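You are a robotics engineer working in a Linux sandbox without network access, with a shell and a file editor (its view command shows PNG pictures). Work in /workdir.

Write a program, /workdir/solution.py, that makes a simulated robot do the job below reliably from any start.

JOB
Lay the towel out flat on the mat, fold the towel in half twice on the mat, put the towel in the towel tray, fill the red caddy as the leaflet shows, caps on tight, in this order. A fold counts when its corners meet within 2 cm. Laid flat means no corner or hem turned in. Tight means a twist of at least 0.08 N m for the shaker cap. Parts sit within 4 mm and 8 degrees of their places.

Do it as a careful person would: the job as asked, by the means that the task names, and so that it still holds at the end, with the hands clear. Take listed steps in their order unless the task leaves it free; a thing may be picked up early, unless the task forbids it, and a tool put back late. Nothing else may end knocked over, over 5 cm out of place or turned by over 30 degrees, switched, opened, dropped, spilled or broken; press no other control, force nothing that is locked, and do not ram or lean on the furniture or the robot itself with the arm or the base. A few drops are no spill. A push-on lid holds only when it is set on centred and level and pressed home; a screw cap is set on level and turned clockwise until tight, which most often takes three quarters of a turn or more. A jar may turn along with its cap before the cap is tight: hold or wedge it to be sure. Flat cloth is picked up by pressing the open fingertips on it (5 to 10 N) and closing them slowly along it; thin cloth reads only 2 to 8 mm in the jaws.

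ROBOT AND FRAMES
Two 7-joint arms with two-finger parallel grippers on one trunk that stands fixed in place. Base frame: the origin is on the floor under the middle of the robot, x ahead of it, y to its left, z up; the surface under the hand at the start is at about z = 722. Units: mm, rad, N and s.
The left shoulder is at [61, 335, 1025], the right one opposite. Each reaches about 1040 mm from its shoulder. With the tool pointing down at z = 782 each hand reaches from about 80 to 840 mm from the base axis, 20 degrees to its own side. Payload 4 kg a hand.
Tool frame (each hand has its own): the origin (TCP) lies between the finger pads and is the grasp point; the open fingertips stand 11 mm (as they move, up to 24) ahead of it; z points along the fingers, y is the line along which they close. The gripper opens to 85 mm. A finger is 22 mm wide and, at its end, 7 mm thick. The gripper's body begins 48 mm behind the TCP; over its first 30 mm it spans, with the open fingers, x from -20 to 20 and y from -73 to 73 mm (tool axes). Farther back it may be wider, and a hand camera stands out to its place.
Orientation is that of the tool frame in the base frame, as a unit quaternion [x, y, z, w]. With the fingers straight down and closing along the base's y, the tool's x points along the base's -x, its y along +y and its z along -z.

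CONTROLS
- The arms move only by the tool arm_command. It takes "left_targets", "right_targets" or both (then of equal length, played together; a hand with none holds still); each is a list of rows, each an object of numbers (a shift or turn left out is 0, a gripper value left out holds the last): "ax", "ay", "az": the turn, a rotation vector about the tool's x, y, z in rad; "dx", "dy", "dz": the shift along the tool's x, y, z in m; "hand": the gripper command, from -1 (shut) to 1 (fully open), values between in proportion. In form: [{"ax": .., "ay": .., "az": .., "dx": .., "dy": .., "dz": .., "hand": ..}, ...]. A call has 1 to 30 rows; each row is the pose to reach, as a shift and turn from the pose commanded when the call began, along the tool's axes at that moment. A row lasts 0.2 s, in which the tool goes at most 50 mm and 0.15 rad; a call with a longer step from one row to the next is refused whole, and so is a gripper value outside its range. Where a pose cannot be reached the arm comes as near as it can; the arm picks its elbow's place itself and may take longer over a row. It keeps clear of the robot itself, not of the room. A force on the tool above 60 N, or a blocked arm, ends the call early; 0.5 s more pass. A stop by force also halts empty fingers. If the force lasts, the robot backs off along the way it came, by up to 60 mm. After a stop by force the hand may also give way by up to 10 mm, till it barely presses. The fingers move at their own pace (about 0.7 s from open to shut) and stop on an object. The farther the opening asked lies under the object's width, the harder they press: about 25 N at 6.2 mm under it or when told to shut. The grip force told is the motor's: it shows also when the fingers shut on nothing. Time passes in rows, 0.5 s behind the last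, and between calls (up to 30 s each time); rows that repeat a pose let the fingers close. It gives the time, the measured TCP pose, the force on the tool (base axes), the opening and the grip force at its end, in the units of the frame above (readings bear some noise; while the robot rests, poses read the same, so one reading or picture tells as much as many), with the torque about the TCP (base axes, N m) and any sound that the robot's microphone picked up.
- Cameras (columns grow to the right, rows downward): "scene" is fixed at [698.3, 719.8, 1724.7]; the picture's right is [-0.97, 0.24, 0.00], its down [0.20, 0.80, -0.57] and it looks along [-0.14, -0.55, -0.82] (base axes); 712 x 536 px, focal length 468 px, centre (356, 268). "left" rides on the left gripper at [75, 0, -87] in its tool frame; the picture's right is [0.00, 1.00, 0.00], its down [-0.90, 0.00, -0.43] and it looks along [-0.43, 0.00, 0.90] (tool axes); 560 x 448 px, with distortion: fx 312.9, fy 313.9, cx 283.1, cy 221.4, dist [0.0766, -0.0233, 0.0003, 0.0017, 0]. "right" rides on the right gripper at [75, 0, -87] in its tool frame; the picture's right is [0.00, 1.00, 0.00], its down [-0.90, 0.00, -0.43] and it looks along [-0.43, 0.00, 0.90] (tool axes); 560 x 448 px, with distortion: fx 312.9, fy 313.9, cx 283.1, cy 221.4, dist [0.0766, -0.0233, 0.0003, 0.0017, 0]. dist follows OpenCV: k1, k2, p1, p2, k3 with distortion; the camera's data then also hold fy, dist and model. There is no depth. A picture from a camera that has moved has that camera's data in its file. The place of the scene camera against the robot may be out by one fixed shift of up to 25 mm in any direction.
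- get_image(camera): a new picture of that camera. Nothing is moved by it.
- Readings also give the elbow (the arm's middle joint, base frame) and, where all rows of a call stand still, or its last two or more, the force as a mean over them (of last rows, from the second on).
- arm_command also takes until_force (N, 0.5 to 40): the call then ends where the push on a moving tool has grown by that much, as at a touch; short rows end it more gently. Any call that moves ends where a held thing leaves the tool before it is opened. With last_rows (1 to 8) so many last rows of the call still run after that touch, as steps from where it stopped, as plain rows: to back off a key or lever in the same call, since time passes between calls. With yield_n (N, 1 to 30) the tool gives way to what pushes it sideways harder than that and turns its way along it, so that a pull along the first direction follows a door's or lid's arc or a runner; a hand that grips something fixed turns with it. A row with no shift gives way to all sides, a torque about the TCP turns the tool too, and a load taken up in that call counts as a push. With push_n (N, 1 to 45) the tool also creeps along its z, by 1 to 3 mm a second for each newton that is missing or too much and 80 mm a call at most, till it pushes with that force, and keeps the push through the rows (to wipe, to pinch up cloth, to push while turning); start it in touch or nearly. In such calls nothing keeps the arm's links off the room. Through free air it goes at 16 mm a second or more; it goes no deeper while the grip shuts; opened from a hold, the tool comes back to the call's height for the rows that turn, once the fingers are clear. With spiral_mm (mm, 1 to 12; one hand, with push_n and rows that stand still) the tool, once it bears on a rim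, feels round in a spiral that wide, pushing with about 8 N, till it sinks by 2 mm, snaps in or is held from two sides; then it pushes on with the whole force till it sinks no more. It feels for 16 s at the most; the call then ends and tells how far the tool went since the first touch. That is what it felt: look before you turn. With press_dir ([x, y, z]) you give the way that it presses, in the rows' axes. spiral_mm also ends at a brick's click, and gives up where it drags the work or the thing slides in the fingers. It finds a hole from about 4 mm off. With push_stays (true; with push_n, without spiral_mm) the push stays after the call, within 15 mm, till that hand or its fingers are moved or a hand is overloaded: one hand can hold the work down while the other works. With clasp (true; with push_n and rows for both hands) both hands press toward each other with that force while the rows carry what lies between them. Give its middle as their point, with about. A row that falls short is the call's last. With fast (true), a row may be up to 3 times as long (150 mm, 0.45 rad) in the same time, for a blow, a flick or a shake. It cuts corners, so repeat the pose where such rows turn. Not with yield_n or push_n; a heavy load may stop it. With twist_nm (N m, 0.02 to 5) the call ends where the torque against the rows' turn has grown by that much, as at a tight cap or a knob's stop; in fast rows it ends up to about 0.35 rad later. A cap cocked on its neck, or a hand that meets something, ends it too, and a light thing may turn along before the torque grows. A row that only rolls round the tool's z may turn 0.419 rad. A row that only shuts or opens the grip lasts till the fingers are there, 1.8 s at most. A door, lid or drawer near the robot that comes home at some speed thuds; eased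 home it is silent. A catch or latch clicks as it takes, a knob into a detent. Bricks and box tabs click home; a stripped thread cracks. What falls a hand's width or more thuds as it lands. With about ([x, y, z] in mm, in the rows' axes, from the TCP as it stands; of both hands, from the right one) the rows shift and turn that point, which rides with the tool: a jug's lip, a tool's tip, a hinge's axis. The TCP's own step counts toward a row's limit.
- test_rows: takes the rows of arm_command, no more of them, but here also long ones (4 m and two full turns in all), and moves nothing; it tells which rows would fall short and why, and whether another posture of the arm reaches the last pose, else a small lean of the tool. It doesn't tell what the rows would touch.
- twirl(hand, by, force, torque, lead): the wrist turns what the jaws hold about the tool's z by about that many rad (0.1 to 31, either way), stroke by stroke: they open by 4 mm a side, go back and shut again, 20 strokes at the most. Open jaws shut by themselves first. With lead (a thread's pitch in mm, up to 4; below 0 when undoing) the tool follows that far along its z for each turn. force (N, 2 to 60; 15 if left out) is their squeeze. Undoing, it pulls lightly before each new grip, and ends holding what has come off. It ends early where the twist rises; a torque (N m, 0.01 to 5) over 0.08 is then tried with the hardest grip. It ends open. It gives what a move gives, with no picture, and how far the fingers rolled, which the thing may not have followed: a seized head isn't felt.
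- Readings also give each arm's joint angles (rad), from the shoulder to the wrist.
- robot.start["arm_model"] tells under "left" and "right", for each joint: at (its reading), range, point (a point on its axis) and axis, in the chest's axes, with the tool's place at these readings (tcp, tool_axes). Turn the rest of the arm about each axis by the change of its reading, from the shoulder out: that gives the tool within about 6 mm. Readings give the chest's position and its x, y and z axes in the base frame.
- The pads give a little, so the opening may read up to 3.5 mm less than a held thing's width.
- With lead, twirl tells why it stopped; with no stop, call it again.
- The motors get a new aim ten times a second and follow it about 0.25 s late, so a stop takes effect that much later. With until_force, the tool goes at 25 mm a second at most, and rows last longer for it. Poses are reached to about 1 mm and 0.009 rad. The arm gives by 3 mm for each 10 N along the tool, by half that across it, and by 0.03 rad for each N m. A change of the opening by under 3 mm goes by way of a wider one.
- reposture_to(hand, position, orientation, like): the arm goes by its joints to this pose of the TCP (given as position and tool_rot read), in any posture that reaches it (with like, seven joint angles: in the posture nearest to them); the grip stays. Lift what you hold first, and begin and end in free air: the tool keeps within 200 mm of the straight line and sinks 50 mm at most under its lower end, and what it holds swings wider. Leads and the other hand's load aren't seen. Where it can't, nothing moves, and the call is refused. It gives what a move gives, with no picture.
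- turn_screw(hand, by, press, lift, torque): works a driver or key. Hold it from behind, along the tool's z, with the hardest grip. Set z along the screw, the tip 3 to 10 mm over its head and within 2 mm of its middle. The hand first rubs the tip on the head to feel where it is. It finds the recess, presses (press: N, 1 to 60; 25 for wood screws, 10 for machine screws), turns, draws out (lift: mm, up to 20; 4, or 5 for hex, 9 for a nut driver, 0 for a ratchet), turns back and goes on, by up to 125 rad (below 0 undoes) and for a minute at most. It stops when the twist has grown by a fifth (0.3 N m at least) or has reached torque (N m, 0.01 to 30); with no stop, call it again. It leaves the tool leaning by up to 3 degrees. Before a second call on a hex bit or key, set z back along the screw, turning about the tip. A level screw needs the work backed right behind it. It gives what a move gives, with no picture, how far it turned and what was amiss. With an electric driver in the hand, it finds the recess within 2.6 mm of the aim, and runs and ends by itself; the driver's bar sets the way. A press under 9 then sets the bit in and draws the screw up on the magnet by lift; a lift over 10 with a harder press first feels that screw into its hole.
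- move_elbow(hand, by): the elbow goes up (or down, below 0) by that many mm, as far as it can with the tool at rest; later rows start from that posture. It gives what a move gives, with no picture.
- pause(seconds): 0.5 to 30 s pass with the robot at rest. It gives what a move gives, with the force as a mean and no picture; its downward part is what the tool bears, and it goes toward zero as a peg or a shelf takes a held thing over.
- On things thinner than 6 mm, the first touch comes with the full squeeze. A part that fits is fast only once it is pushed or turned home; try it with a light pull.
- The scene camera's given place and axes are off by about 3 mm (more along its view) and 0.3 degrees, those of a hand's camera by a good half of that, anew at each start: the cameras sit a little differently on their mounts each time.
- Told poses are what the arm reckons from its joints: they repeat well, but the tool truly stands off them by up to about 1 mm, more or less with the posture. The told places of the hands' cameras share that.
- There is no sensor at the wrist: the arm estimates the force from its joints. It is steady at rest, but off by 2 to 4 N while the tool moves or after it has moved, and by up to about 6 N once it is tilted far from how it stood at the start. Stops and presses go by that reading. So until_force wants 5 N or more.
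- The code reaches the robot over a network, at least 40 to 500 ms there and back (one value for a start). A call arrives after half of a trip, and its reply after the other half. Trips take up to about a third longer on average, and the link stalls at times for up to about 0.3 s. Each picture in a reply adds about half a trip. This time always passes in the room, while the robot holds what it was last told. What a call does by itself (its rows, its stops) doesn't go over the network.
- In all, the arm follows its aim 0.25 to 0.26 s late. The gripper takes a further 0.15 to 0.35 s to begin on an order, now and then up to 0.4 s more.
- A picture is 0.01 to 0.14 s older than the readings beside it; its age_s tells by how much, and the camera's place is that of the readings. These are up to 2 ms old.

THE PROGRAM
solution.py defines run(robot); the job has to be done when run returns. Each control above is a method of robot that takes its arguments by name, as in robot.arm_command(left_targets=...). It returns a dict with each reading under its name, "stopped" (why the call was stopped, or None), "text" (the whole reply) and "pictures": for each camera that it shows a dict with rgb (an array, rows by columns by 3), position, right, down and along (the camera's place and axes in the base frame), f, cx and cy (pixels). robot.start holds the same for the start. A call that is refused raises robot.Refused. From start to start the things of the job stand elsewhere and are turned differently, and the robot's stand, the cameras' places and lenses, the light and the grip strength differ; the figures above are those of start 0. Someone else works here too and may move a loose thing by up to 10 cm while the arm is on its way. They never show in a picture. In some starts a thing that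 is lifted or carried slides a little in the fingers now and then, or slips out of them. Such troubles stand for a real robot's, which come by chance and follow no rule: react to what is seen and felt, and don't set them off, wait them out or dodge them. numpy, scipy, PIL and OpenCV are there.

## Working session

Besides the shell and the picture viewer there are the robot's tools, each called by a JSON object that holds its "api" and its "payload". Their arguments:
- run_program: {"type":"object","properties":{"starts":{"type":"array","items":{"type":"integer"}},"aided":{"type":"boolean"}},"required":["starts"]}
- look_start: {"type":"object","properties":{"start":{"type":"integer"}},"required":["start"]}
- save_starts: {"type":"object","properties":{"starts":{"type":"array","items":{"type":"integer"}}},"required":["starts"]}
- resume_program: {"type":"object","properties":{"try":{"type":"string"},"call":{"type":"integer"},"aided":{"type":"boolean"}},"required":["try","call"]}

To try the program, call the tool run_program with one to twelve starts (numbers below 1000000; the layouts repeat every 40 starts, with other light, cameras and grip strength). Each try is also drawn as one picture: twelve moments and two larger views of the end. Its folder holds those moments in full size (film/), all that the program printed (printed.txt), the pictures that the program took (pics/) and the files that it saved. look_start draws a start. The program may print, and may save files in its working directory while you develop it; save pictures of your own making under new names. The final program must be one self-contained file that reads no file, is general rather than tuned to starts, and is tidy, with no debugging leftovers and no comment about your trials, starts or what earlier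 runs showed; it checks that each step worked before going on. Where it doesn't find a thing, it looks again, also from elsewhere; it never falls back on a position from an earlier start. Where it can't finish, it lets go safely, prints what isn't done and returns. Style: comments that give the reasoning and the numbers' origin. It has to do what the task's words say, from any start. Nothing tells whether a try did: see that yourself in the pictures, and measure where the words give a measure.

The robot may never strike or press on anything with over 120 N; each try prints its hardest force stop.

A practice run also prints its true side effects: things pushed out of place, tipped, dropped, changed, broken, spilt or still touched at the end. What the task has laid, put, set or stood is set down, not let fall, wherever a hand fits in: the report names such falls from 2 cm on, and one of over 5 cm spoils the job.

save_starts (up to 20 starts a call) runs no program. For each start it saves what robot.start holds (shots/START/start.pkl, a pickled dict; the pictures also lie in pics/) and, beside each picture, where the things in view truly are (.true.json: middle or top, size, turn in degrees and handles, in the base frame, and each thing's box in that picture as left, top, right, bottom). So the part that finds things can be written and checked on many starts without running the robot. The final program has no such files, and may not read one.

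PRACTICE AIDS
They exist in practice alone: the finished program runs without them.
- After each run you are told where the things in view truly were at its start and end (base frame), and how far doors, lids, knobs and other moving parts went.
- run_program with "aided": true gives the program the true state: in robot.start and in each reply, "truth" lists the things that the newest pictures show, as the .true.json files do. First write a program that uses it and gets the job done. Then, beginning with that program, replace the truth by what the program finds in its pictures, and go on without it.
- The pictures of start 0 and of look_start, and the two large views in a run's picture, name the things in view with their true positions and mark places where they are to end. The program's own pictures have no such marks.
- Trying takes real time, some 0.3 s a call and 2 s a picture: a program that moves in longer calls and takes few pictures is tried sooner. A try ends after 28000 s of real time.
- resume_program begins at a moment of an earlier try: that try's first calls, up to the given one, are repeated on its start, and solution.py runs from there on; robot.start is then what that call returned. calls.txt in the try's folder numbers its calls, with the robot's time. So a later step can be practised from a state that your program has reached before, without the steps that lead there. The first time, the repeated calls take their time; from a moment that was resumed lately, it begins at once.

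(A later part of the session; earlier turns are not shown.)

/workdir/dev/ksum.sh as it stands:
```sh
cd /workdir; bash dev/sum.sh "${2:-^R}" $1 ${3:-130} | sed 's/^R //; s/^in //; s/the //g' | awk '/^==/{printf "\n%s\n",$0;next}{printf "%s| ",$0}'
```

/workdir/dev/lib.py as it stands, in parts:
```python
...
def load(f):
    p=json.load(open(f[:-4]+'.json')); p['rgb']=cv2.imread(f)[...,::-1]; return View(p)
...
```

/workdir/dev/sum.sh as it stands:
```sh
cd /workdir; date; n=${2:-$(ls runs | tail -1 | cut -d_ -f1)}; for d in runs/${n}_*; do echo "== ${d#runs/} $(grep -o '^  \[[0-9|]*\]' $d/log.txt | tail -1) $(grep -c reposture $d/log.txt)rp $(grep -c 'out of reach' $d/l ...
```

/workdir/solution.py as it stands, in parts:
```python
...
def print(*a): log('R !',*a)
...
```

{"api": "run_program", "payload": {"starts": [41,86,48,42,55,66], "aided": true}}

```text
start 41: the program ran to its end; ended at 312 s after 218 calls; force stops 0; side effects: none; picture: runs/105_start41/film.png
truly, at the start (base frame, mm): towel middle [773.0, 80.0, 743.0], its own corners [[738.0, 155.0, 725.0], [832.0, 109.0, 728.0], [798.0, 44.0, 767.0], [674.0, -12.0, 723.0]], 27% lying open; mat top [650.0, 5.0, 722.0], turned -90.0 degrees; tray top [560.0, -390.0, 724.0], turned -90.0 degrees; spill kit caddy middle [492.0, 299.0, 738.0], turned -126.0 degrees; absorber bottle middle [862.0, 295.0, 757.0], turned 87.0 degrees; eyewash bottle middle [719.0, 444.0, 757.0], turned -5.0 degrees; bag roll middle [774.0, 395.0, 755.0], turned -167.0 degrees; test strip tube middle [630.0, 402.0, 750.0], turned -101.0 degrees; hazard tape middle [661.0, 311.0, 729.0], turned 166.0 degrees; glove pack middle [814.0, 521.0, 750.0], turned 11.0 degrees; shaker cap middle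 [546.0, 494.0, 727.0], turned 113.0 degrees; dust cap middle [628.0, 224.0, 732.0], turned 76.0 degrees; towel tray middle [560.0, -390.0, 735.0], turned -90.0 degrees
truly, at the end (base frame, mm): towel middle [773.0, 80.0, 743.0], its own corners [[738.0, 155.0, 725.0], [832.0, 109.0, 728.0], [798.0, 44.0, 767.0], [674.0, -12.0, 723.0]], 27% lying open; mat top [650.0, 5.0, 722.0], turned -90.0 degrees; tray top [560.0, -390.0, 724.0], turned -90.0 degrees; spill kit caddy middle [491.0, 299.0, 738.0], turned -125.0 degrees; absorber bottle middle [544.0, 327.0, 764.0], turned 104.0 degrees; eyewash bottle middle [507.0, 275.0, 764.0], turned 24.0 degrees; bag roll middle [476.0, 231.0, 762.0], turned -152.0 degrees; test strip tube middle [430.0, 262.0, 757.0], turned -115.0 degrees; hazard tape middle [501.0, 365.0, 735.0], turned 72.0 degrees; glove pack middle [459.0, 306.0, 756.0], turned 55.0 degrees; shaker cap middle [544.0, 328.0, 802.0], turned -26.0 degrees; dust cap middle [507.0, 276.0, 802.0], turned 89.0 degrees; towel tray middle [560.0, -390.0, 735.0], turned -90.0 degrees; lockout padlock middle [490.0, -743.0, 755.0], turned -8.0 degrees

start 86: the program ran to its end; ended at 295 s after 211 calls; force stops 0; side effects: none; picture: runs/105_start86/film.png
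truly, at the start (base frame, mm): towel middle [781.0, 174.0, 738.0], its own corners [[723.0, 242.0, 723.0], [841.0, 243.0, 726.0], [841.0, 164.0, 750.0], [684.0, 89.0, 723.0]], 28% lying open; mat top [600.0, 5.0, 722.0], turned -90.0 degrees; tray top [510.0, -390.0, 724.0], turned -90.0 degrees; spill kit caddy middle [418.0, 268.0, 738.0], turned 81.0 degrees; absorber bottle middle [660.0, 416.0, 757.0], turned 19.0 degrees; eyewash bottle middle [644.0, 198.0, 759.0], turned 9.0 degrees; bag roll middle [784.0, 383.0, 755.0], turned -175.0 degrees; test strip tube middle [545.0, 391.0, 750.0], turned -157.0 degrees; hazard tape middle [380.0, 467.0, 729.0], turned 16.0 degrees; glove pack middle [550.0, 458.0, 750.0], turned 87.0 degrees; shaker cap middle [577.0, 522.0, 727.0], turned -15.0 degrees; dust cap middle [524.0, 267.0, 732.0], turned -72.0 degrees
truly, at the end (base frame, mm): towel middle [781.0, 174.0, 738.0], its own corners [[723.0, 242.0, 723.0], [841.0, 243.0, 726.0], [841.0, 164.0, 750.0], [684.0, 89.0, 723.0]], 28% lying open; mat top [600.0, 5.0, 722.0], turned -90.0 degrees; tray top [510.0, -390.0, 724.0], turned -90.0 degrees; spill kit caddy middle [419.0, 268.0, 738.0], turned 81.0 degrees; absorber bottle middle [384.0, 222.0, 765.0], turned -10.0 degrees; eyewash bottle middle [394.0, 284.0, 764.0], turned 68.0 degrees; bag roll middle [402.0, 335.0, 761.0], turned -114.0 degrees; test strip tube middle [457.0, 329.0, 756.0], turned -172.0 degrees; hazard tape middle [438.0, 205.0, 738.0], turned -29.0 degrees; glove pack middle [449.0, 277.0, 757.0], turned 81.0 degrees; shaker cap middle [384.0, 223.0, 803.0], turned 75.0 degrees; dust cap middle [394.0, 285.0, 802.0], turned -119.0 degrees; towel tray middle [510.0, -390.0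, 735.0], turned -90.0 degrees; lockout padlock middle [440.0, -743.0, 755.0], turned -8.0 degrees; pocket lamp middle [523.0, -758.0, 753.0], turned -90.0 degrees

start 48: the program ran to its end; ended at 2422 s after 1325 calls; force stops 0; side effects: sk strips is still touched; picture: runs/105_start48/film.png
truly, at the start (base frame, mm): towel middle [707.0, 120.0, 743.0], its own corners [[637.0, 171.0, 723.0], [759.0, 177.0, 723.0], [725.0, 103.0, 771.0], [643.0, 32.0, 723.0]], 27% lying open; mat top [600.0, 5.0, 722.0], turned -90.0 degrees; tray top [510.0, -390.0, 724.0], turned -90.0 degrees; spill kit caddy middle [493.0, 280.0, 738.0], turned 107.0 degrees; absorber bottle middle [648.0, 116.0, 759.0], turned 13.0 degrees; eyewash bottle middle [399.0, 482.0, 757.0], turned -16.0 degrees; bag roll middle [566.0, 510.0, 755.0], turned -110.0 degrees; test strip tube middle [759.0, 332.0, 750.0], turned 179.0 degrees; hazard tape middle [484.0, 473.0, 729.0], turned 1.0 degrees; glove pack middle [814.0, 524.0, 750.0], turned -176.0 degrees; shaker cap middle [678.0, 409.0, 727.0], turned 36.0 degrees; dust cap middle [680.0, 299.0, 730.0], turned 86.0 degrees; towel tray middle [510.0, -390.0, 735.0], turned -90.0 degrees
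truly, at the end (base frame, mm): towel middle [471.0, 289.0, 750.0], its own corners [[412.0, 293.0, 721.0], [535.0, 351.0, 721.0], [445.0, 157.0, 723.0], [423.0, 265.0, 766.0]], 30% lying open; mat top [600.0, 5.0, 722.0], turned -90.0 degrees; tray top [510.0, -390.0, 724.0], turned -90.0 degrees; spill kit caddy middle [493.0, 280.0, 738.0], turned 107.0 degrees; absorber bottle middle [443.0, 298.0, 779.0], turned 25.0 degrees; eyewash bottle middle [515.0, 608.0, 738.0], turned -89.0 degrees; bag roll middle [588.0, 515.0, 755.0], turned -107.0 degrees; test strip tube middle [450.0, 279.0, 1059.0], turned 174.0 degrees; hazard tape middle [538.0, 232.0, 737.0], turned -10.0 degrees; glove pack middle [686.0, 365.0, 742.0], turned 121.0 degrees; shaker cap middle [656.0, 410.0, 727.0], turned 41.0 degrees; dust cap middle [680.0, 299.0, 730.0], turned 86.0 degrees; towel tray middle [510.0, -390.0, 735.0], turned -90.0 degrees; lockout padlock middle [440.0, -743.0, 755.0], turned -8.0 degrees

start 42: the program ran to its end; ended at 371 s after 225 calls; force stops 0; side effects: none; picture: runs/105_start42/film.png
truly, at the start (base frame, mm): towel middle [736.0, 114.0, 740.0], its own corners [[707.0, 184.0, 723.0], [805.0, 159.0, 723.0], [786.0, 90.0, 751.0], [597.0, 21.0, 723.0]], 31% lying open; mat top [600.0, 5.0, 722.0], turned -90.0 degrees; tray top [510.0, -390.0, 724.0], turned -90.0 degrees; spill kit caddy middle [432.0, 390.0, 736.0], turned -83.0 degrees; absorber bottle middle [476.0, 579.0, 757.0], turned 100.0 degrees; eyewash bottle middle [507.0, 112.0, 759.0], turned -128.0 degrees; bag roll middle [850.0, 471.0, 755.0], turned 103.0 degrees; test strip tube middle [720.0, 394.0, 750.0], turned -26.0 degrees; hazard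 tape middle [573.0, 390.0, 729.0], turned 75.0 degrees; glove pack middle [659.0, 232.0, 752.0], turned -68.0 degrees; shaker cap middle [559.0, 254.0, 729.0], turned -70.0 degrees; dust cap middle [673.0, 298.0, 730.0], turned -138.0 degrees; towel tray middle [510.0, -390.0, 735.0], turned -90.0 degrees
truly, at the end (base frame, mm): towel middle [736.0, 114.0, 740.0], its own corners [[707.0, 184.0, 723.0], [805.0, 159.0, 723.0], [786.0, 90.0, 751.0], [597.0, 21.0, 723.0]], 31% lying open; tray top [510.0, -390.0, 724.0], turned -90.0 degrees; spill kit caddy middle [433.0, 389.0, 736.0], turned -83.0 degrees; absorber bottle middle [454.0, 443.0, 762.0], turned -81.0 degrees; eyewash bottle middle [463.0, 380.0, 762.0], turned -158.0 degrees; bag roll middle [468.0, 329.0, 760.0], turned 163.0 degrees; test strip tube middle [412.0, 320.0, 755.0], turned -41.0 degrees; hazard tape middle [398.0, 444.0, 734.0], turned 91.0 degrees; glove pack middle [407.0, 371.0, 755.0], turned -83.0 degrees; shaker cap middle [454.0, 443.0, 800.0], turned -73.0 degrees; dust cap middle [463.0, 380.0, 800.0], turned -79.0 degrees; towel tray middle [510.0, -390.0, 735.0], turned -90.0 degrees; lockout padlock middle [440.0, -743.0, 755.0], turned -8.0 degrees; pocket lamp middle [523.0, -758.0, 753.0], turned -90.0 degrees

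start 55: the program ran to its end; ended at 471 s after 352 calls; force stops 0; side effects: none; picture: runs/105_start55/film.png
truly, at the start (base frame, mm): towel middle [757.0, 184.0, 739.0], its own corners [[708.0, 230.0, 723.0], [809.0, 265.0, 740.0], [766.0, 155.0, 761.0], [701.0, 78.0, 724.0]], 30% lying open; mat top [550.0, 5.0, 722.0], turned -90.0 degrees; tray top [460.0, -390.0, 724.0], turned -90.0 degrees; spill kit caddy middle [391.0, 263.0, 738.0], turned -118.0 degrees; absorber bottle middle [318.0, 455.0, 757.0], turned 167.0 degrees; eyewash bottle middle [619.0, 525.0, 757.0], turned 35.0 degrees; bag roll middle [615.0, 420.0, 755.0], turned 70.0 degrees; test strip tube middle [659.0, 324.0, 750.0], turned 139.0 degrees; hazard tape middle [374.0, 541.0, 729.0], turned -27.0 degrees; glove pack middle [679.0, 394.0, 750.0], turned -155.0 degrees; shaker cap middle [630.0, 120.0, 729.0], turned 27.0 degrees; dust cap middle [519.0, 343.0, 730.0], turned -110.0 degrees
truly, at the end (base frame, mm): towel middle [757.0, 184.0, 739.0], its own corners [[708.0, 230.0, 723.0], [809.0, 265.0, 740.0], [766.0, 155.0, 761.0], [701.0, 78.0, 724.0]], 30% lying open; mat top [550.0, 5.0, 722.0], turned -90.0 degrees; tray top [460.0, -390.0, 724.0], turned -90.0 degrees; spill kit caddy middle [391.0, 263.0, 738.0], turned -118.0 degrees; absorber bottle middle [440.0, 297.0, 764.0], turned 125.0 degrees; eyewash bottle middle [410.0, 240.0, 764.0], turned 50.0 degrees; bag roll middle [385.0, 195.0, 762.0], turned 100.0 degrees; test strip tube middle [335.0, 219.0, 757.0], turned 121.0 degrees; hazard tape middle [393.0, 330.0, 736.0], turned -73.0 degrees; glove pack middle [360.0, 265.0, 757.0], turned -118.0 degrees; shaker cap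 middle [687.0, 505.0, 738.0], turned 17.0 degrees; dust cap middle [410.0, 240.0, 802.0], turned -92.0 degrees; towel tray middle [460.0, -390.0, 735.0], turned -90.0 degrees; lockout padlock middle [390.0, -743.0, 755.0], turned -8.0 degrees; pocket lamp middle [473.0, -758.0, 753.0], turned -90.0 degrees

start 66: the program ran to its end; ended at 396 s after 301 calls; force stops 0; side effects: none; picture: runs/105_start66/film.png
truly, at the start (base frame, mm): towel middle [662.0, 156.0, 741.0], its own corners [[608.0, 200.0, 723.0], [712.0, 216.0, 723.0], [699.0, 146.0, 748.0], [565.0, 36.0, 723.0]], 29% lying open; mat top [550.0, 55.0, 722.0], turned -90.0 degrees; tray top [460.0, -340.0, 724.0], turned -90.0 degrees; spill kit caddy middle [381.0, 357.0, 737.0], turned -93.0 degrees; absorber bottle middle [591.0, 139.0, 759.0], turned -165.0 degrees; eyewash bottle middle [429.0, 577.0, 757.0], turned 20.0 degrees; bag roll middle [559.0, 527.0, 755.0], turned 75.0 degrees; test strip tube middle [492.0, 541.0, 750.0], turned -170.0 degrees; hazard tape middle [755.0, 339.0, 731.0], turned -24.0 degrees; glove pack middle [750.0, 444.0, 750.0], turned 62.0 degrees; shaker cap middle [599.0, 344.0, 727.0], turned -55.0 degrees; dust cap middle [341.0, 524.0, 730.0], turned 28.0 degrees
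truly, at the end (base frame, mm): towel middle [659.0, 155.0, 739.0], its own corners [[608.0, 200.0, 723.0], [712.0, 216.0, 723.0], [699.0, 145.0, 748.0], [560.0, 25.0, 723.0]], 31% lying open; mat top [550.0, 55.0, 722.0], turned -90.0 degrees; tray top [460.0, -340.0, 724.0], turned -90.0 degrees; spill kit caddy middle [381.0, 357.0, 737.0], turned -92.0 degrees; absorber bottle middle [412.0, 409.0, 763.0], turned -112.0 degrees; eyewash bottle middle [408.0, 344.0, 764.0], turned -39.0 degrees; bag roll middle [405.0, 293.0, 762.0], turned -16.0 degrees; test strip tube middle [349.0, 293.0, 757.0], turned 160.0 degrees; hazard tape middle [355.0, 418.0, 735.0], turned -55.0 degrees; glove pack middle [352.0, 346.0, 757.0], turned 87.0 degrees; shaker cap middle [412.0, 410.0, 802.0], turned -128.0 degrees; dust cap middle [408.0, 344.0, 802.0], turned 43.0 degrees; towel tray middle [460.0, -340.0, 735.0], turned -90.0 degrees; lockout padlock middle [390.0, -693.0, 755.0], turned -8.0 degrees; pocket lamp middle [473.0, -708.0, 753.0], turned -90.0 degrees
```

```bash
cd /workdir && bash dev/ksum.sh 105 '^R' 200 | cut -c1-2600; cat runs/105_start41/printed.txt | tail -5; ls runs/105_start41
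```

```text
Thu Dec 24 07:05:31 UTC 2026| 
== 105_start41   [312|244] 0rp 0oor
scan 8 of 8  cpu 2| cal True| way []| clear True| ! fingers missed hazard tape| scan 8 of 8  cpu 2| haza 1 [-1,-1,3,1] 61 | abso 1 [-1,-1,4,1] 88 | eyew 1 [0,-1,5,1] 88 | bag  1 [0,-1,5,1] 92 | glov 1 [-1,-2,4,1] 94 | test 0 [-1,-1,5,1] 95 | shak -5~0.0 [-2,-1,72,1] 98 | dust 1 [-2,-2,70,1] 96 | done 8| 
== 105_start42   [371|287] 0rp 0oor
scan 8 of 8  cpu 2| cal True| way ['eyew']| clear True| haza 1 [0,-1,5,0] 61 | abso 1 [0,0,5,0] 87 | eyew 0 [0,0,5,0] 93 | bag  -0 [0,-1,5,0] 93 | glov 0 [1,-1,5,0] 98 | test -0 [0,-1,5,0] 87 | shak -44~0.0 [1,-1,73,0] 100 | dust -3 [1,1,70,0] 97 | done 8| 
== 105_start48   [2422|2117] 0rp 0oor
scan 8 of 8  cpu 2| cal True| way ['abso']| clear False| haza 2 [0,-1,5,1] 61 | ! caddy isn't where it was| scan 7 of 7  cpu 2| ! caddy isn't where it was| scan 7 of 7  cpu 4| ! caddy isn't where it was| scan 7 of 7  cpu 5| ! caddy isn't where it was| scan 7 of 7  cpu 5| ! caddy isn't where it was| scan 7 of 7  cpu 5| ! caddy isn't where it was| ! caddy isn't where it was| scan 7 of 7 {'absor': (3,1,18)} cpu 5| ! caddy isn't where it was| scan 7 of 7 {'absor': (3,1,18)} cpu 5| ! caddy isn't where it was| scan 7 of 7 {'absor': (3,1,18)} cpu 5| ! caddy isn't where it was| scan 7 of 7 {'absor': (3,1,18)} cpu 5| ! eyewash bottle slipped out of fingers| scan 7 of 7 {'absor': (2,1,18)} cpu 5| ! caddy isn't where it was| ! hand can't bring bag roll to its place| scan 7 of 7 {'absor': (2,0,72),'eyewa': (4,0,90)} cpu 32| ! hand can't bring bag roll to its place| scan 7 of 7 {'absor': (2,0,72),'eyewa': (1,0,90)} cpu 35| ! hand can't bring bag roll to its place| scan 7 of 7 {'absor': (2,0,72),'eyewa': (1,0,90)} cpu 35| ! hand can't bring bag roll to its place| scan 7 of 7 {'absor':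 (3,0,72),'eyewa': (3,0,90)} cpu 31| ! hand can't bring bag roll to its place| scan 7 of 7 {'absor': (2,0,72),'eyewa': (4,0,90)} cpu 33| ! hand can't bring bag roll to its place| ! caddy isn't where it was| scan 7 of 7 {'absor': (2,0,72),'eyewa': (1,0,90)} cpu 32| ! caddy isn't where it was| scan 7 of 7 {'absor': (2,0,72),'eyewa': (1,0,90)} cpu 31| ! caddy isn't where it was| scan 7 of 7 {'absor': (2,0,72),'eyewa': (4,0,90)} cpu 30| ! caddy isn't where it was| scan 7 of 7 {'absor': (2,0,72),'eyewa': (1,0,90)} cpu 30| ! caddy isn't where it was| ! glove pack slipped out of fingers| ! caddy isn't where it was| scan 7 of 7 {'glove': (1,1,90),'absor': (3,0,72),'eyewa': (4,0,90)} cpu 30| ! caddy isn't where it was| scan 7 of 7 {'glove': (1,1,90),'absor': (2,0,72),'eyewa': (4,0,90)} cpu 30| ! caddy isn't where it was| scan 7 of 7 {'glove': (1,1,90),'absor': (2,0,72),'eyewa': (4,0,90)} cpu 32| ! caddy isn't where it was| scan 7 of 7 {'glove': (1,1,90),'absor': (2,0,72),'eyewa': (1,0,90)} cpu 34| ! caddy isn't where it was| scan 7 of 7 {'glove': (1,1,90),'absor': (2,0,72),'eyewa': (4,0,90)} cpu 30| ! caddy isn't where it was| done 1| 
== 105_start55   [471|366] 0rp 0oor
scan 8 of 8  cpu 2| cal True| way ['shak']| ! shaker cap slipped out of fingers| scan 8 of 8 {'shake': (5,1,90)} cpu 2| ! shaker cap isn't where it was| scan 8 of 8 {'shake': (3,1,90)} cpu 2| ! shaker cap isn't where it was| scan 8 of 8 {'shake': (4,1,90)} cpu 2| ! shaker cap isn't where it was| scan 8 of 8 {'shake': (4,1,90)} cpu 2| ! shaker cap isn't where it was| scan 8 of 8 {'shake': (3,1,90)} cpu 2| ! shaker cap isn't where it was| clear True| haza 0 [-1,-1,5,0] 62 | ! absorber bottle has moved| scan 7 of 7 {'shake': (2,1,90)} cpu 2| abso 1 [-1,-2,4,1] 92 | eyew 1 [0,-2,5,0] 91 | bag  x21/1 [-1,-1,5,0] 92 |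 glov 5 [-1,0,5,0] 99 | test 1 [-1,-1,5,0] 66 | ! shaker cap isn't where it was| scan 2 of 2 {'shake': (4,1,90)} cpu 0| ! shaker cap isn't where it was| scan 2 of 2 {'shake': (4,1,90)} cpu 0| ! shaker cap isn't where it was| scan 2 of 2 {'shake': (4,1,90)} cpu 0| ! shaker cap isn't where it was| scan 2 of 2 {'shake': (5,1,90)} cpu 0| ! shaker cap isn't where it was| scan 2 of 2 {'shake': (4,1,90)} cpu 0| ! shaker cap isn't where it was| dust 1 [-1,0,70,0] 95 | done 7| 
== 105_start66   [396|328] 0rp 0oor
scan 8 of 8  cpu 5| cal True| way ['abso']| clear False| haza 1 [-1,-1,4,1] 62 | abso 1 [-1,-1,4,1] 81 | eyew 0 [0,-1,5,1] 82 | bag  0 [0,-1,6,1] 92 | glov 0 [0,0,5,1] 100 | test 0 [1,-1,6,1] 63 | shak x2~0.0/1~0.0 [-1,1,73,1] 100 | ! dust cap doesn't go into its place| scan 1 of 1  cpu 1| ! fingers missed dust cap| scan 1 of 1  cpu 1| dust x-0/x-0/-1 [0,-1,70,1] 99 | done 8| 
== 105_start86   [295|240] 0rp 0oor
scan 8 of 8 {'dust ': (1,1,8)} cpu 5| cal True| way []| clear True| haza 1 [0,-1,5,1] 61 | abso 1 [-1,-1,5,0] 93 | eyew 1 [-1,-1,4,1] 92 | bag  1 [-1,0,3,1] 86 | glov 1 [0,0,4,1] 98 | test 1 [0,0,3,1] 86 | shak -10~0.0 [2,0,73,1] 100 | dust -6 [1,-1,69,1] 97 | done 8| 
calls.txt
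film
film.png
log.txt
pics
printed.txt
solution.py
```

```bash
cd /workdir && f(){ sed 's/the force on the tool changed by as much as was asked/UF/; s/; the commanded pose now lies[^"]*//; s/\[\[.*\]\]/ROT/' | cut -c1-230; }; echo 41; grep -B9 -m1 "missed" runs/105_start41/log.txt | f; echo 42; awk '/sight shaker/{p=1} p' runs/105_start42/log.txt | sed -n 12,50p | f; echo 66;  awk '/sight shaker/{p=1} p' runs/105_start66/log.txt | grep -v -E "pic|look_at|^[<>]" | sed -n 7,75p | f
```

```text
41
  pic 12 left
< sight 1.84
  [40|35] n2 l [661,313,845]>[661,312,844] w85.0 F[0,0,0]  
  pic 13 left
  [41|36] n1 l [661,313,803]>[661,313,803] w68.2 F[0,0,-1]  
  [44|38] n11 l [661,313,743]>[660,313,743] w68.2 F[0,0,0] {'until_force': 9.0} 
  [46|39] n1 l [660,313,743]>[661,313,744] w0.0 F[1,0,1]  
  [47|40] n1 l [661,313,744]>[661,313,742] w62.8 F[0,0,0]  
  [49|41] n3 l [661,313,845]>[660,312,845] w62.8 F[0,-2,0]  
R ! the fingers missed the hazard tape
42
  [249|192] n1 l [590,230,858]>[590,231,860] w36.7 F[1,-1,-1]  
  [251|193] n2 l [590,230,770]>[588,228,768] w36.7 F[0,-1,0]  
  [254|196] n11 l [590,230,743]>[590,230,748] w36.7 F[1,0,2] {'until_force': 6.0} ["stopped in row 11 (left hand): UF"]
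< lower None
  [256|197] n1 l [590,230,748]>[590,230,748] w45.6 F[1,0,2]  
  [258|198] n3 l [590,230,845]>[591,231,845] w45.6 F[0,-2,0]  
< set_aside None
> sight shaker cap ROT 220.0
  [260|198] n2 l [525,238,862]>[525,238,862] w85.2 F[0,0,0]  
  pic 46 left
< sight 2.01
  [261|200] n2 l [590,228,845]>[591,228,844] w85.2 F[0,-2,-1]  
  pic 47 left
  [263|201] n1 l [590,228,807]>[591,228,808] w50.3 F[0,0,0]  
  [266|203] n11 l [590,228,747]>[591,227,748] w50.3 F[1,0,1] {'until_force': 9.0} 
  [268|205] n1 l [591,227,748]>[591,228,748] w36.7 F[1,-1,1]  
  [270|206] n3 l [591,228,860]>[590,228,860] w36.7 F[0,-1,-1]  
> look_at_caddy ROT
  [272|207] n6 l [382,367,947]>[381,367,947] w36.7 F[0,-1,1]  
  pic 48 left
< look_at_caddy 0.21
> lower [452.8, 443.3, 799.9] ROT 18.0
  [274|209] n4 l [453,443,858]>[454,443,857] w36.7 F[0,-2,0]  
  [274|210] n1 l [453,443,836]>[452,443,837] w36.7 F[0,-1,2]  
  [277|212] n10 l [453,443,813]>[454,443,821] w36.7 F[0,0,1] {'until_force': 6.0} ["stopped in row 10 (left hand): UF"]
< lower None
  [281|216] n11 l [454,443,821]>[454,444,820] w36.7 F[0,0,12] {'push_n': 12.0, 'twist_nm': 0.16} 
  [283|217] n1 l [454,444,820]>[454,444,820] w45.6 F[0,0,1]  
  [286|219] n12 l [454,443,820]>[452,442,815] w45.6 F[0,0,1]  
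  [288|220] n1 l [452,442,815]>[452,442,815] w36.7 F[1,-1,2]  
  [292|225] n11 l [454,443,815]>[454,444,814] w36.4 F[0,2,12] {'push_n': 14.0, 'twist_nm': 0.16} 
  [294|226] n1 l [454,444,814]>[455,445,815] w45.6 F[0,-1,0]  
  [297|228] n12 l [454,443,814]>[453,442,807] w45.6 F[1,-1,0]  
  [298|229] n1 l [453,442,807]>[453,442,807] w36.4 F[1,-1,0]  
  [303|234] n11 l [454,443,807]>[455,445,806] w36.4 F[-3,1,16] {'push_n': 16.0, 'twist_nm': 0.16} 
  [304|235] n1 l [455,445,806]>[456,446,806] w45.2 F[0,-1,1]  
  [308|237] n12 l [454,443,805]>[451,440,798] w45.2 F[1,-1,1]  
  [309|239] n1 l [451,440,798]>[451,441,798] w43.5 F[2,-1,2]  
  [313|243] n11 l [454,443,798]>[454,446,796] w43.2 F[-3,2,15] {'push_n': 18.0, 'twist_nm': 0.16} 
66
  [237|195] n7 l [327,347,948]>[327,346,950] w36.8 F[0,0,0]  
  [239|197] n4 l [410,410,857]>[409,411,857] w36.8 F[0,0,0]  
  [240|198] n1 l [410,410,836]>[410,409,835] w36.8 F[0,0,0]  
  [242|200] n10 l [410,410,813]>[410,409,820] w36.8 F[0,0,0] {'until_force': 6.0} ["stopped in row 9 (left hand): UF"]
  [244|202] n11 l [410,409,820]>[411,410,820] w36.8 F[0,0,1] {'push_n': 12.0, 'twist_nm': 0.16} ['stopped in row 7 (left hand): the torque grew by the amount asked; the commanded pose is now the measured one']
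  [246|205] n8 l [410,409,820]>[410,410,820] w36.8 F[-1,0,0]  
  [247|206] n2 l [410,410,880]>[411,410,880] w36.8 F[0,0,0]  
  [249|207] n4 l [326,347,948]>[326,347,948] w36.8 F[0,0,0]  
  [250|209] n4 l [410,410,857]>[410,410,856] w36.8 F[0,1,-1]  
  [251|210] n1 l [410,410,836]>[410,409,836] w36.8 F[0,0,0]  
  [253|212] n10 l [410,410,813]>[410,410,820] w36.8 F[0,0,1] {'until_force': 6.0} ["stopped in row 9 (left hand): UF"]
  [257|216] n11 l [410,410,820]>[412,410,819] w36.8 F[-1,-1,-1] {'push_n': 12.0, 'twist_nm': 0.16} ['stopped in row 11 (left hand): the torque grew by the amount asked; the commanded pose is now the measured one']
  [258|217] n1 l [412,410,819]>[412,410,819] w46.1 F[-1,-1,-1]  
  [259|217] n1 l [412,410,864]>[411,411,863] w46.1 F[0,-1,0]  
  [260|218] n3 l [365,409,948]>[366,409,949] w46.1 F[1,0,1]  
  [263|220] n12 l [355,399,939]>[355,400,939] w85.1 F[1,0,0]  
R in shak x2~0.0/1~0.0 [-1,1,73,1] 100 
  [265|222] n4 l [281,495,862]>[281,495,862] w85.1 F[0,0,1]  
  [267|224] n2 l [338,523,845]>[338,523,846] w85.1 F[0,0,0]  
  [268|225] n1 l [338,523,806]>[338,523,805] w41.3 F[0,0,0]  
  [271|226] n10 l [338,523,746]>[338,523,746] w41.3 F[0,1,-1] {'until_force': 9.0} 
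  [272|227] n1 l [338,523,746]>[339,523,746] w26.9 F[0,0,-1]  
  [274|228] n3 l [339,523,858]>[340,524,857] w26.9 F[0,0,0]  
  [276|229] n5 l [338,322,948]>[338,322,949] w26.9 F[-1,1,0]  
  [277|231] n3 l [407,347,858]>[408,347,856] w26.9 F[-1,0,0]  
  [278|232] n1 l [407,347,839]>[408,347,840] w26.9 F[-1,1,0]  
  [280|234] n11 l [407,347,812]>[407,347,827] w26.9 F[-1,2,0] {'until_force': 6.0} ["stopped in row 7 (left hand): UF"]
  [282|236] n8 l [407,347,827]>[409,347,823] w26.9 F[0,0,8] {'push_n': 12.0, 'press_dir': [-0.00043026891807379617, -0.004452782989368355, 0.9999899937460912]} 
  [284|238] n8 l [409,347,823]>[409,346,817] w26.9 F[-2,0,21] {'push_n': 22.0, 'press_dir': [-0.003446109018719456, -0.007756747129243095, 0.9999639779545081]} 
  [285|239] n2 l [409,346,877]>[408,348,868] w26.9 F[-1,0,1]  
  [286|241] n3 l [339,322,948]>[338,322,947] w26.9 F[0,0,0]  
  [288|243] n3 l [407,346,858]>[408,346,858] w26.9 F[0,1,2]  
  [289|244] n1 l [407,346,839]>[406,346,839] w26.9 F[0,0,1]  
  [291|247] n11 l [407,346,812]>[408,347,818] w26.9 F[0,0,3] {'until_force': 6.0} ["stopped in row 11 (left hand): UF"]
  [294|249] n8 l [408,347,818]>[408,346,817] w26.9 F[0,-1,12] {'push_n': 12.0, 'press_dir': [-0.0018671744527307672, -0.0007184519062490304, 0.9999979987412081]} 
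  [296|252] n8 l [408,346,817]>[409,346,817] w26.9 F[-2,-1,22] {'push_n': 22.0, 'press_dir': [-0.00560103705139981, -0.002146864308780655, 0.9999820095169657]} 
  [297|253] n2 l [409,346,877]>[408,347,868] w26.9 F[-1,0,0]  
R ! the dust cap doesn't go into its place
  [297|254] n1 l [408,347,882]>[408,346,882] w26.9 F[-1,-1,1]  
  [299|255] n5 l [339,524,858]>[338,524,857] w26.9 F[0,0,-1]  
  [300|256] n2 l [339,524,768]>[339,523,768] w26.9 F[0,0,0]  
  [303|258] n11 l [339,524,741]>[339,523,748] w26.9 F[0,0,1] {'until_force': 6.0} ["stopped in row 10 (left hand): UF"]
  [304|258] n1 l [339,523,748]>[339,523,748] w35.5 F[0,0,1]  
  [305|259] n3 l [339,523,845]>[339,524,845] w35.5 F[0,0,0]  
  [306|259] n1 l [339,524,862]>[339,523,862] w35.5 F[0,0,0]  
  [307|260] n5 l [331,471,1070]>[330,472,1070] w85.1 F[-1,0,-1]  
  [310|262] n5 l [517,479,1070]>[517,479,1070] w85.1 F[1,1,0]  
  [312|264] n4 l [696,483,1070]>[698,483,1070] w85.1 F[0,1,0]  
  [314|265] n7 l [697,197,1070]>[696,197,1070] w85.1 F[-1,1,0]  
  [315|267] n4 l [518,201,1070]>[517,202,1070] w85.1 F[1,1,0]  
  [318|268] n5 l [331,209,1070]>[331,209,1071] w85.1 F[0,0,0]  
  [320|270] n4 l [327,40,1070]>[327,40,1070] w85.1 F[0,2,0]  
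  [322|272] n5 l [515,28,1070]>[516,29,1071] w85.1 F[0,0,0]  
  [323|273] n4 l [679,29,1067]>[679,29,1067] w85.1 F[-1,1,0]  
  [326|275] n7 l [702,328,1070]>[703,326,1069] w85.1 F[0,0,1]  
  [328|277] n5 l [523,327,1070]>[523,328,1070] w85.1 F[0,-1,-1]  
  [330|278] n5 l [333,326,1070]>[333,327,1070] w85.1 F[-1,1,0]  
R scan 1 of 1  cpu 1
  [332|281] n7 l [280,496,862]>[277,496,863] w85.1 F[0,0,0]  
  [334|282] n2 l [337,522,845]>[337,522,845] w85.1 F[-1,-1,1]  
  [336|283] n1 l [337,522,806]>[336,523,806] w41.3 F[0,0,-1]  
  [339|285] n11 l [337,522,746]>[337,522,746] w41.3 F[0,0,0] {'until_force': 9.0} 
  [340|285] n1 l [337,522,746]>[337,522,746] w0.0 F[0,0,0]  
  [342|286] n1 l [337,522,746]>[337,522,746] w36.0 F[0,0,0]  
  [343|287] n3 l [337,522,845]>[337,521,845] w36.0 F[-1,-1,0]  
R ! the fingers missed the dust cap
  [343|287] n1 l [337,521,862]>[336,522,862] w36.0 F[0,1,0]  
  [345|288] n5 l [331,471,1070]>[331,471,1070] w85.1 F[0,-1,-1]  
  [347|290] n5 l [517,479,1070]>[516,479,1071] w85.1 F[0,0,0]  
```

```bash
cd /workdir && f(){ sed 's/the force on the tool changed by as much as was asked/UF/; s/; the commanded pose now lies[^"]*//; s/\[\[.*\]\]/ROT/' | cut -c1-260; }; awk '/sight shaker/{p=1} p' runs/105_start42/log.txt | sed -n 51,90p | grep -E "twist|^R" | f; for s in 41 86; do echo $s; grep -E "twist|push_n': (12|22).0, 'press" runs/105_start$s/log.txt | sed "s/'press_dir[^}]*//" | f; done; grep -l -i "twirl\|twist_nm" runs/*/solution.py | awk -F/ '{print $2}' | cut -c1-3 | sort -u | tr '\n' ' '; python3 - <<'E'
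import json,glob
t=json.load(open(glob.glob('/workdir/shots/0/pics/*scene.true.json')[0]))
t=t if isinstance(t,list) else t.get('things',t)
for x in t:
    if 'cap' in x['name'] or 'absorber' in x['name']: print(x)
E
grep -il "tight\|screw" runs/*/printed.txt runs/*/log.txt 2>/dev/null | head
```

```text
  [324|252] n11 l [454,443,787]>[456,444,784] w43.5 F[-1,2,18] {'push_n': 20.0, 'twist_nm': 0.16} 
  [331|258] n11 l [454,443,774]>[452,442,774] w43.2 F[-1,0,1] {'push_n': 22.0, 'twist_nm': 0.16} ['stopped in row 2 (left hand): the torque grew by the amount asked; the commanded pose is now the measured one']
R in shak -44~0.0 [1,-1,73,0] 100 
41
  [272|213] n11 l [545,327,821]>[545,326,819] w35.9 F[0,-1,12] {'push_n': 12.0, 'twist_nm': 0.16} 
  [280|218] n11 l [545,327,813]>[546,327,813] w36.7 F[-1,0,3] {'push_n': 14.0, 'twist_nm': 0.16} ['stopped in row 5 (left hand): the torque grew by the amount asked; the commanded pose is now the measured one']
  [304|237] n8 l [508,276,827]>[507,275,818] w26.5 F[-2,0,12] {'push_n': 12.0, } ['heard: snap']
  [306|239] n8 l [507,275,818]>[509,275,818] w26.5 F[-4,0,22] {'push_n': 22.0, } 
86
  [224|183] n11 l [384,221,826]>[384,220,821] w36.4 F[-4,1,11] {'push_n': 12.0, 'twist_nm': 0.16} 
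  [235|194] n11 l [384,221,820]>[384,220,817] w36.8 F[-2,0,13] {'push_n': 14.0, 'twist_nm': 0.16} 
  [244|202] n11 l [384,221,812]>[384,220,810] w36.4 F[-2,2,-1] {'push_n': 16.0, 'twist_nm': 0.16} ['stopped in row 8 (left hand): the torque grew by the amount asked; the commanded pose is now the measured one']
  [287|233] n8 l [394,284,826]>[394,284,817] w26.7 F[-3,2,13] {'push_n': 12.0, } ['heard: snap']
  [289|235] n8 l [394,284,817]>[395,284,811] w26.7 F[-4,1,16] {'push_n': 22.0, } 
021 103 104 105 {'name': 'absorber bottle', 'centre': [869.0, 449.0, 757.0], 'size': [44.0, 44.0, 75.0], 'yaw': 42.0, 'tilt': 0, 'foot_top_z': [720.0, 795.0], 'box': [231, 443, 258, 473]}
{'name': 'shaker cap', 'centre': [634.0, 449.0, 727.0], 'size': [37.0, 37.0, 15.0], 'yaw': -110.0, 'tilt': 0, 'foot_top_z': [720.0, 735.0], 'box': [349, 422, 367, 441]}
{'name': 'dust cap', 'centre': [640.0, 544.0, 730.0], 'size': [27.0, 27.0, 20.0], 'yaw': 150.0, 'tilt': 0, 'foot_top_z': [720.0, 740.0], 'box': [361, 471, 374, 487]}
```

```bash
cd /workdir && for d in runs/021_*; do echo $d; grep -E "twist|twirl|shaker" $d/log.txt $d/printed.txt -h | cut -c1-330 | tail -12; done | head -70; grep -n -i -B2 -A22 "def screw" runs/021_*/solution.py | head -60 | cut -d- -f3- | cut -c1-170
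```

```text
runs/021_start41
> sight shaker cap [[1.0, -0.1, 0.0], [-0.1, -1.0, 0.0], [0.0, 0.0, -1.0]] 220.0
> lower shaker cap [544.2, 328.4, 795.2] [[1.0, -0.1, 0.0], [-0.1, -1.0, 0.0], [0.0, 0.0, -1.0]] 24.0
R twirl z 8.9 F [1, 0, -1] Tz -0.11 [-52.8, 26.5, 74.0, 1.0, -116.0] [1.0, -117.0] ['fingers rolled: 3.997', 'strokes: 3']
R twirl z 8.5 F [2, -1, -1] Tz -0.08 [-52.8, 26.5, 73.0, 1.0, 14.0] [1.0, 103.0] ['fingers rolled: 3.997', 'strokes: 3']
R twirl z 8.3 F [1, 0, -2] Tz -0.17 [-52.8, 26.5, 73.0, 1.0, 145.0] [1.0, -30.0] ['fingers rolled: 3.997', 'strokes: 3']
runs/021_start74
> sight shaker cap [[1.0, 0.2, 0.0], [0.2, -1.0, 0.0], [0.0, 0.0, -1.0]] 220.0
> lower shaker cap [337.3, 428.8, 795.0] [[0.9, 0.4, 0.0], [0.4, -0.9, 0.0], [0.0, 0.0, -1.0]] 24.0
R twirl z 4.2 F [0, -1, 0] Tz -0.01 [-51.2, 29.5, 73.0, 0.0, 112.0] [0.0, 92.0] ['fingers rolled: 3.997', 'strokes: 2']
R twirl z 3.8 F [1, 0, 0] Tz 0.02 [-52.2, 29.4, 72.0, 0.0, -117.0] [0.0, -63.0] ['fingers rolled: 3.997', 'strokes: 3']
R twirl z 3.7 F [0, -1, 1] Tz 0.02 [-52.2, 29.4, 72.0, 0.0, 14.0] [0.0, 121.0] ['fingers rolled: 3.997', 'strokes: 3']
runs/021_start86
runs/021_start94
> set_aside shaker cap 45.0
> sight shaker cap [[1.0, 0.2, -0.0], [0.2, -1.0, -0.0], [-0.0, -0.0, -1.0]] 220.0
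> lower shaker cap [605.0, 480.0, 727.5] [[1.0, 0.2, -0.0], [0.2, -1.0, -0.0], [-0.0, -0.0, -1.0]] 14.0
> sight shaker cap [[1.0, 0.2, 0.0], [0.2, -1.0, 0.0], [0.0, 0.0, -1.0]] 220.0
> lower shaker cap [565.0, 316.2, 794.5] [[1.0, -0.1, 0.0], [-0.1, -1.0, 0.0], [0.0, 0.0, -1.0]] 24.0
  [322|263] n11 l [565,316,822]>[566,317,820] w36.8 F[0,0,13] {'push_n': 12, 'twist_nm': 0.15} 
  [332|274] n11 l [565,316,814]>[567,317,813] w36.4 F[3,1,10] {'push_n': 12, 'twist_nm': 0.15} 
  [342|282] n11 l [566,316,808]>[566,316,808] w36.4 F[0,1,2] {'push_n': 12, 'twist_nm': 0.15} ['stopped in row 5 (left hand): the torque grew by the amount asked; the commanded pose is now the measured one']
  [349|291] n11 l [566,317,808]>[567,317,808] w36.4 F[0,-1,0] {'push_n': 12, 'twist_nm': 0.15} ['stopped in row 4 (left hand): the torque grew by the amount asked; the commanded pose is now the measured one']
  [355|298] n11 l [567,317,808]>[567,317,808] w36.4 F[2,0,0] {'push_n': 12, 'twist_nm': 0.15} ['stopped in row 5 (left hand): the torque grew by the amount asked; the commanded pose is now the measured one']
```

```bash
cd /workdir && tail -42 runs/021_start94/solution.py | cut -c1-260; grep -E "^R" runs/021_start94/log.txt | tail -12 | cut -c1-200; grep -E "^R" runs/021_start41/log.txt | tail -12 | cut -c1-200;
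```

```text
    except Exception: log('R EXC',traceback.format_exc()[-500:])
META=[]
def khook(self,part,centre,rot):
    A=self.arms; A.picture('left'); p,R=A.pose('left')
    META.append(dict(n=_N[0],part=part.name,pos=p.tolist(),rot=R.tolist(),held=self.held[0].tolist(),goal=centre.tolist(),err=A.camera_error['left'].tolist(),caddy=[self.caddy[0].tolist(),self.caddy[1].tolist()],filled=[q.name for q in self.filled],truth=TRUTH
    json.dump(META,open('meta.json','w'))
Kit.hook=khook
def tr(*names):
    return [(n[:5],true_local(n)) for n in names]
def txt(r): return [l for l in r['text'].split('\n') if not re.match(r'(left|right|time|chest)[_ :]',l)]
import re
def attempt(K,f,part):
    for k in range(3):
        try:
            if part not in K.loose: log('R missing',part.name); return
            return f(part)
        except Lost as e: log('R lost',e); scan(K)
        except Failed as e: log('R failed',e); return
def body(robot):
    A,K=start_kit(robot); scan(K); log('R cal',K.calibrate(),R1(A.camera_error['left']))
    variant=int(robot.start['pictures']['scene']['position'][0]*10)%2
    def ins(part):
        h=K.insert(part); A.picture('left'); log('R in',part.name[:6],round(h,1),true_local(part.name))
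    for part in PARTS[:6]: attempt(K,ins,part)
    def state(w,cap):
        A.picture('left'); log('R',w,'z',round(A.pos('left')[2]-z0[0],1),'F',R0(A.force('left')),'Tz',A.last['left_torque'][2],true_local(cap.name),true_local(BOTTLE_OF[cap].name)[3:],txt(A.last))
    z0=[0]
    def cap(part):
        rot=K.fetch(part,[0.0]); K.look_at_caddy(rot); z0[0]=(K.seat(part)[0]-rot@K.held[0])[2]
        K.lower(part,K.seat(part)[0],rot,24.0); state('touch',part)
        if part is DUST_CAP:
            for f in (10,20,30): A.play({'left':[A.pose('left')]*8},push_n=f); state('push%d'%f,part)
        elif variant==0:
            for k in range(3):
                A.last=robot.twirl(hand='left',by=4.0,force=20,torque=0.12,lead=3.0); state('twirl',part)
        else:
            for k in range(5):
                p,R=A.pose('left'); A.play({'left':[(p,R)]*3+[(p,R@turn([0,0,0.2*i])) for i in range(1,9)]},push_n=12,twist_nm=0.15); state('turn',part)
                A.grip('left',45); A.play({'left':A.line('left',A.pos('left'),R)}); A.grip('left',0)
        K.let_go(K.held[1]); K.filled.append(part); state('end',part)
    for part in PARTS[6:]: attempt(K,cap,part)
    A.travel({'left':A.look_pose('left',K.caddy[0],400)}); A.picture('left')
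R touch z 9.5 F [3, 0, 0] Tz 0.17 [-52.0, 28.0, 74.0, 0.0, -30.0] [0.0, 47.0] ["stopped in row 9 (left hand): the force on the tool changed by as much as was asked; the commanded pose now lies on the 
R turn z 7.7 F [0, 0, 13] Tz -0.06 [-52.0, 28.0, 74.0, 0.0, -122.0] [0.0, 46.0] []
R turn z 0.7 F [3, 1, 10] Tz 0.04 [-52.8, 28.6, 73.0, 0.0, 147.0] [0.0, 45.0] []
R turn z -4.3 F [0, 1, 2] Tz 0.02 [-52.8, 28.6, 73.0, 0.0, 135.0] [0.0, 39.0] ['stopped in row 5 (left hand): the torque grew by the amount asked; the commanded pose is now the measured one']
R turn z -4.2 F [0, -1, 0] Tz -0.02 [-53.4, 27.8, 73.0, 0.0, 133.0] [0.0, 39.0] ['stopped in row 4 (left hand): the torque grew by the amount asked; the commanded pose is now the measured one']
R turn z -3.7 F [2, 0, 0] Tz 0.02 [-52.6, 27.2, 73.0, 0.0, 123.0] [0.0, 37.0] ['stopped in row 5 (left hand): the torque grew by the amount asked; the commanded pose is now the measured one']
R end z 41.9 F [1, 1, 0] Tz -0.11 [-52.6, 27.2, 73.0, 0.0, 123.0] [0.0, 37.0] []
R touch z 18.9 F [1, 0, 0] Tz -0.02 [11.7, 30.4, 79.0, 1.0, -52.0] [0.0, -113.0] ["stopped in row 5 (left hand): the force on the tool changed by as much as was asked; the commanded pose now lies on t
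R push10 z 10.0 F [1, 1, 9] Tz -0.02 [11.0, 31.0, 70.0, 2.0, -51.0] [2.0, -113.0] ['heard: snap']
R push20 z 8.1 F [-3, 2, 20] Tz -0.09 [10.3, 30.2, 70.0, 1.0, -51.0] [1.0, -113.0] []
R push30 z 1.3 F [-3, 2, 29] Tz 0.08 [10.3, 30.2, 70.0, 1.0, -51.0] [1.0, -113.0] []
R end z 31.1 F [1, 0, 2] Tz -0.05 [10.5, 28.8, 70.0, 0.0, -51.0] [0.0, -112.0] []
R in glove  1.0 [13.7, -28.3, 4.0, 1.0, -125.0]
R in test s 1.1 [65.1, -30.1, 5.0, 1.0, 167.0]
R touch z 11.3 F [0, -1, -2] Tz -0.2 [-53.3, 27.4, 77.0, 1.0, 113.0] [1.0, 102.0] ["stopped in row 8 (left hand): the force on the tool changed by as much as was asked; the commanded pose now lies on 
R twirl z 8.9 F [1, 0, -1] Tz -0.11 [-52.8, 26.5, 74.0, 1.0, -116.0] [1.0, -117.0] ['fingers rolled: 3.997', 'strokes: 3']
R twirl z 8.5 F [2, -1, -1] Tz -0.08 [-52.8, 26.5, 73.0, 1.0, 14.0] [1.0, 103.0] ['fingers rolled: 3.997', 'strokes: 3']
R twirl z 8.3 F [1, 0, -2] Tz -0.17 [-52.8, 26.5, 73.0, 1.0, 145.0] [1.0, -30.0] ['fingers rolled: 3.997', 'strokes: 3']
R end z 53.7 F [1, 0, -1] Tz -0.15 [-52.8, 26.5, 73.0, 1.0, 145.0] [1.0, -30.0] []
R touch z -4.8 F [0, 1, 0] Tz -0.01 [8.3, 26.5, 56.0, 0.0, 45.0] [90.0, -114.0] []
R push10 z -30.1 F [0, -2, 1] Tz -0.01 [8.3, 26.5, 31.0, 0.0, 45.0] [90.0, -114.0] []
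R push20 z -33.1 F [-1, -1, 19] Tz -0.15 [7.9, 28.8, 28.0, 0.0, 45.0] [90.0, -114.0] []
R push30 z -33.5 F [-3, 0, 29] Tz -0.1 [8.2, 30.1, 28.0, 1.0, 45.0] [90.0, -114.0] []
R end z 20.6 F [1, -1, -2] Tz -0.17 [9.0, 30.7, 6.0, 1.0, 42.0] [90.0, -114.0] []
```

```bash
cd /workdir && cat dev/call.py; grep -n -E " 27[0-9](\.[0-9]+)? ?s| 28[0-2](\.[0-9]+)? ?s" runs/105_start42/calls.txt | cut -c1-140 | head -20; sed -n 1,3p runs/105_start42/calls.txt | cut -c1-200; ls dev | tr '\n' ' '; ls runs/0{0,1,2}*/ -d | tr '\n' ' ' | sed 's/runs\///g' | cut -c1-900
```

```text
import sys,re
# call.py run regex : call numbers just before each log line matching regex
run,key=sys.argv[1],sys.argv[2]
calls=[]
for l in open(f'/workdir/runs/{run}/calls.txt'):
    m=re.match(r'\s*(\d+)\D+?([\d.]+) s',l) or re.match(r'\s*(\d+)\s+([\d.]+)',l)
    if m: calls.append((int(m.group(1)),float(m.group(2)),l))
moves=[c for c in calls if 'arm_command' in c[2]]
k=0
for l in open(f'/workdir/runs/{run}/log.txt'):
    m=re.match(r'  \[(\d+)\|',l)
    if m: t=float(m.group(1))
    elif re.search(key,l): print(min(moves,key=lambda c:abs(c[1]-t))[:2],l.strip()[:70])
173:173 271.7 s arm_command
174:174 271.9 s get_image
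175:175 273.5 s arm_command
176:176 274.4 s arm_command
177:177 277.1 s arm_command
178:178 281.4 s arm_command
1 5.2 s arm_command
2 10.4 s arm_command
3 10.6 s get_image
a.png arms.py b.png base0.py call.py counter.txt dbg.py e1.py e10.py e11.py e12.py e13.py e2.py e20.py e21.py e22.py e23.py e24.py e25.py e26.py e27.py e28.py e29.py e3.py e30.py e31.py e32.py e33.py e34.py e35.py e36.py e37.py e38.py e39.py e4.py e40.py e41.py e42.py e43.py e44.py e45.py e5.py e6.py e7.py e8.py e9.py ec.py f1.py f2.py f3.py flatstat.py kdbg.py ksum.sh last.sh lib.py m0.png m1.png mk.sh mont.py old_towel.py old_towel2.py old_towel3.py order.json order.py show.py src_before_rewrite src_before_sled sum.sh surv.py t1.py t2.py t3.py t4.py t5.py t6.py tdbg.py truth.py tv.sh 002_start1/ 004_start0/ 005_start10/ 005_start3/ 006_start10/ 006_start18/ 006_start21/ 007_start1/ 007_start18/ 007_start21/ 007_start25/ 008_start18/ 009_start18/ 010_start18/ 011_start18/ 012_start18/ 013_start18/ 014_start18/ 015_start18/ 016_start18/ 017_start0/ 017_start1/ 017_start10/ 017_start16/ 017_start18/ 017_start20/ 017_start21/ 017_start25/ 017_start32/ 017_start33/ 017_start36/ 017_start7/ 018_start0/ 018_start1/ 018_start10/ 018_start16/ 018_start18/ 018_start20/ 018_start21/ 018_start25/ 018_start32/ 018_start33/ 018_start36/ 018_start7/ 019_start107/ 019_start117/ 019_start123/ 019_start140/ 019_start40/ 019_start41/ 019_start53/ 019_start65/ 019_start72/ 019_start74/ 019_start86/ 019_start94/ 020_start40/ 020_start41/ 020_start53/ 020_start65/ 020_start72/ 020_start94/ 021_start41/ 021_start74/ 021_start86/ 021_start94/ 022_start0/ 022_start1/ 022_start10/ 022_start16
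```

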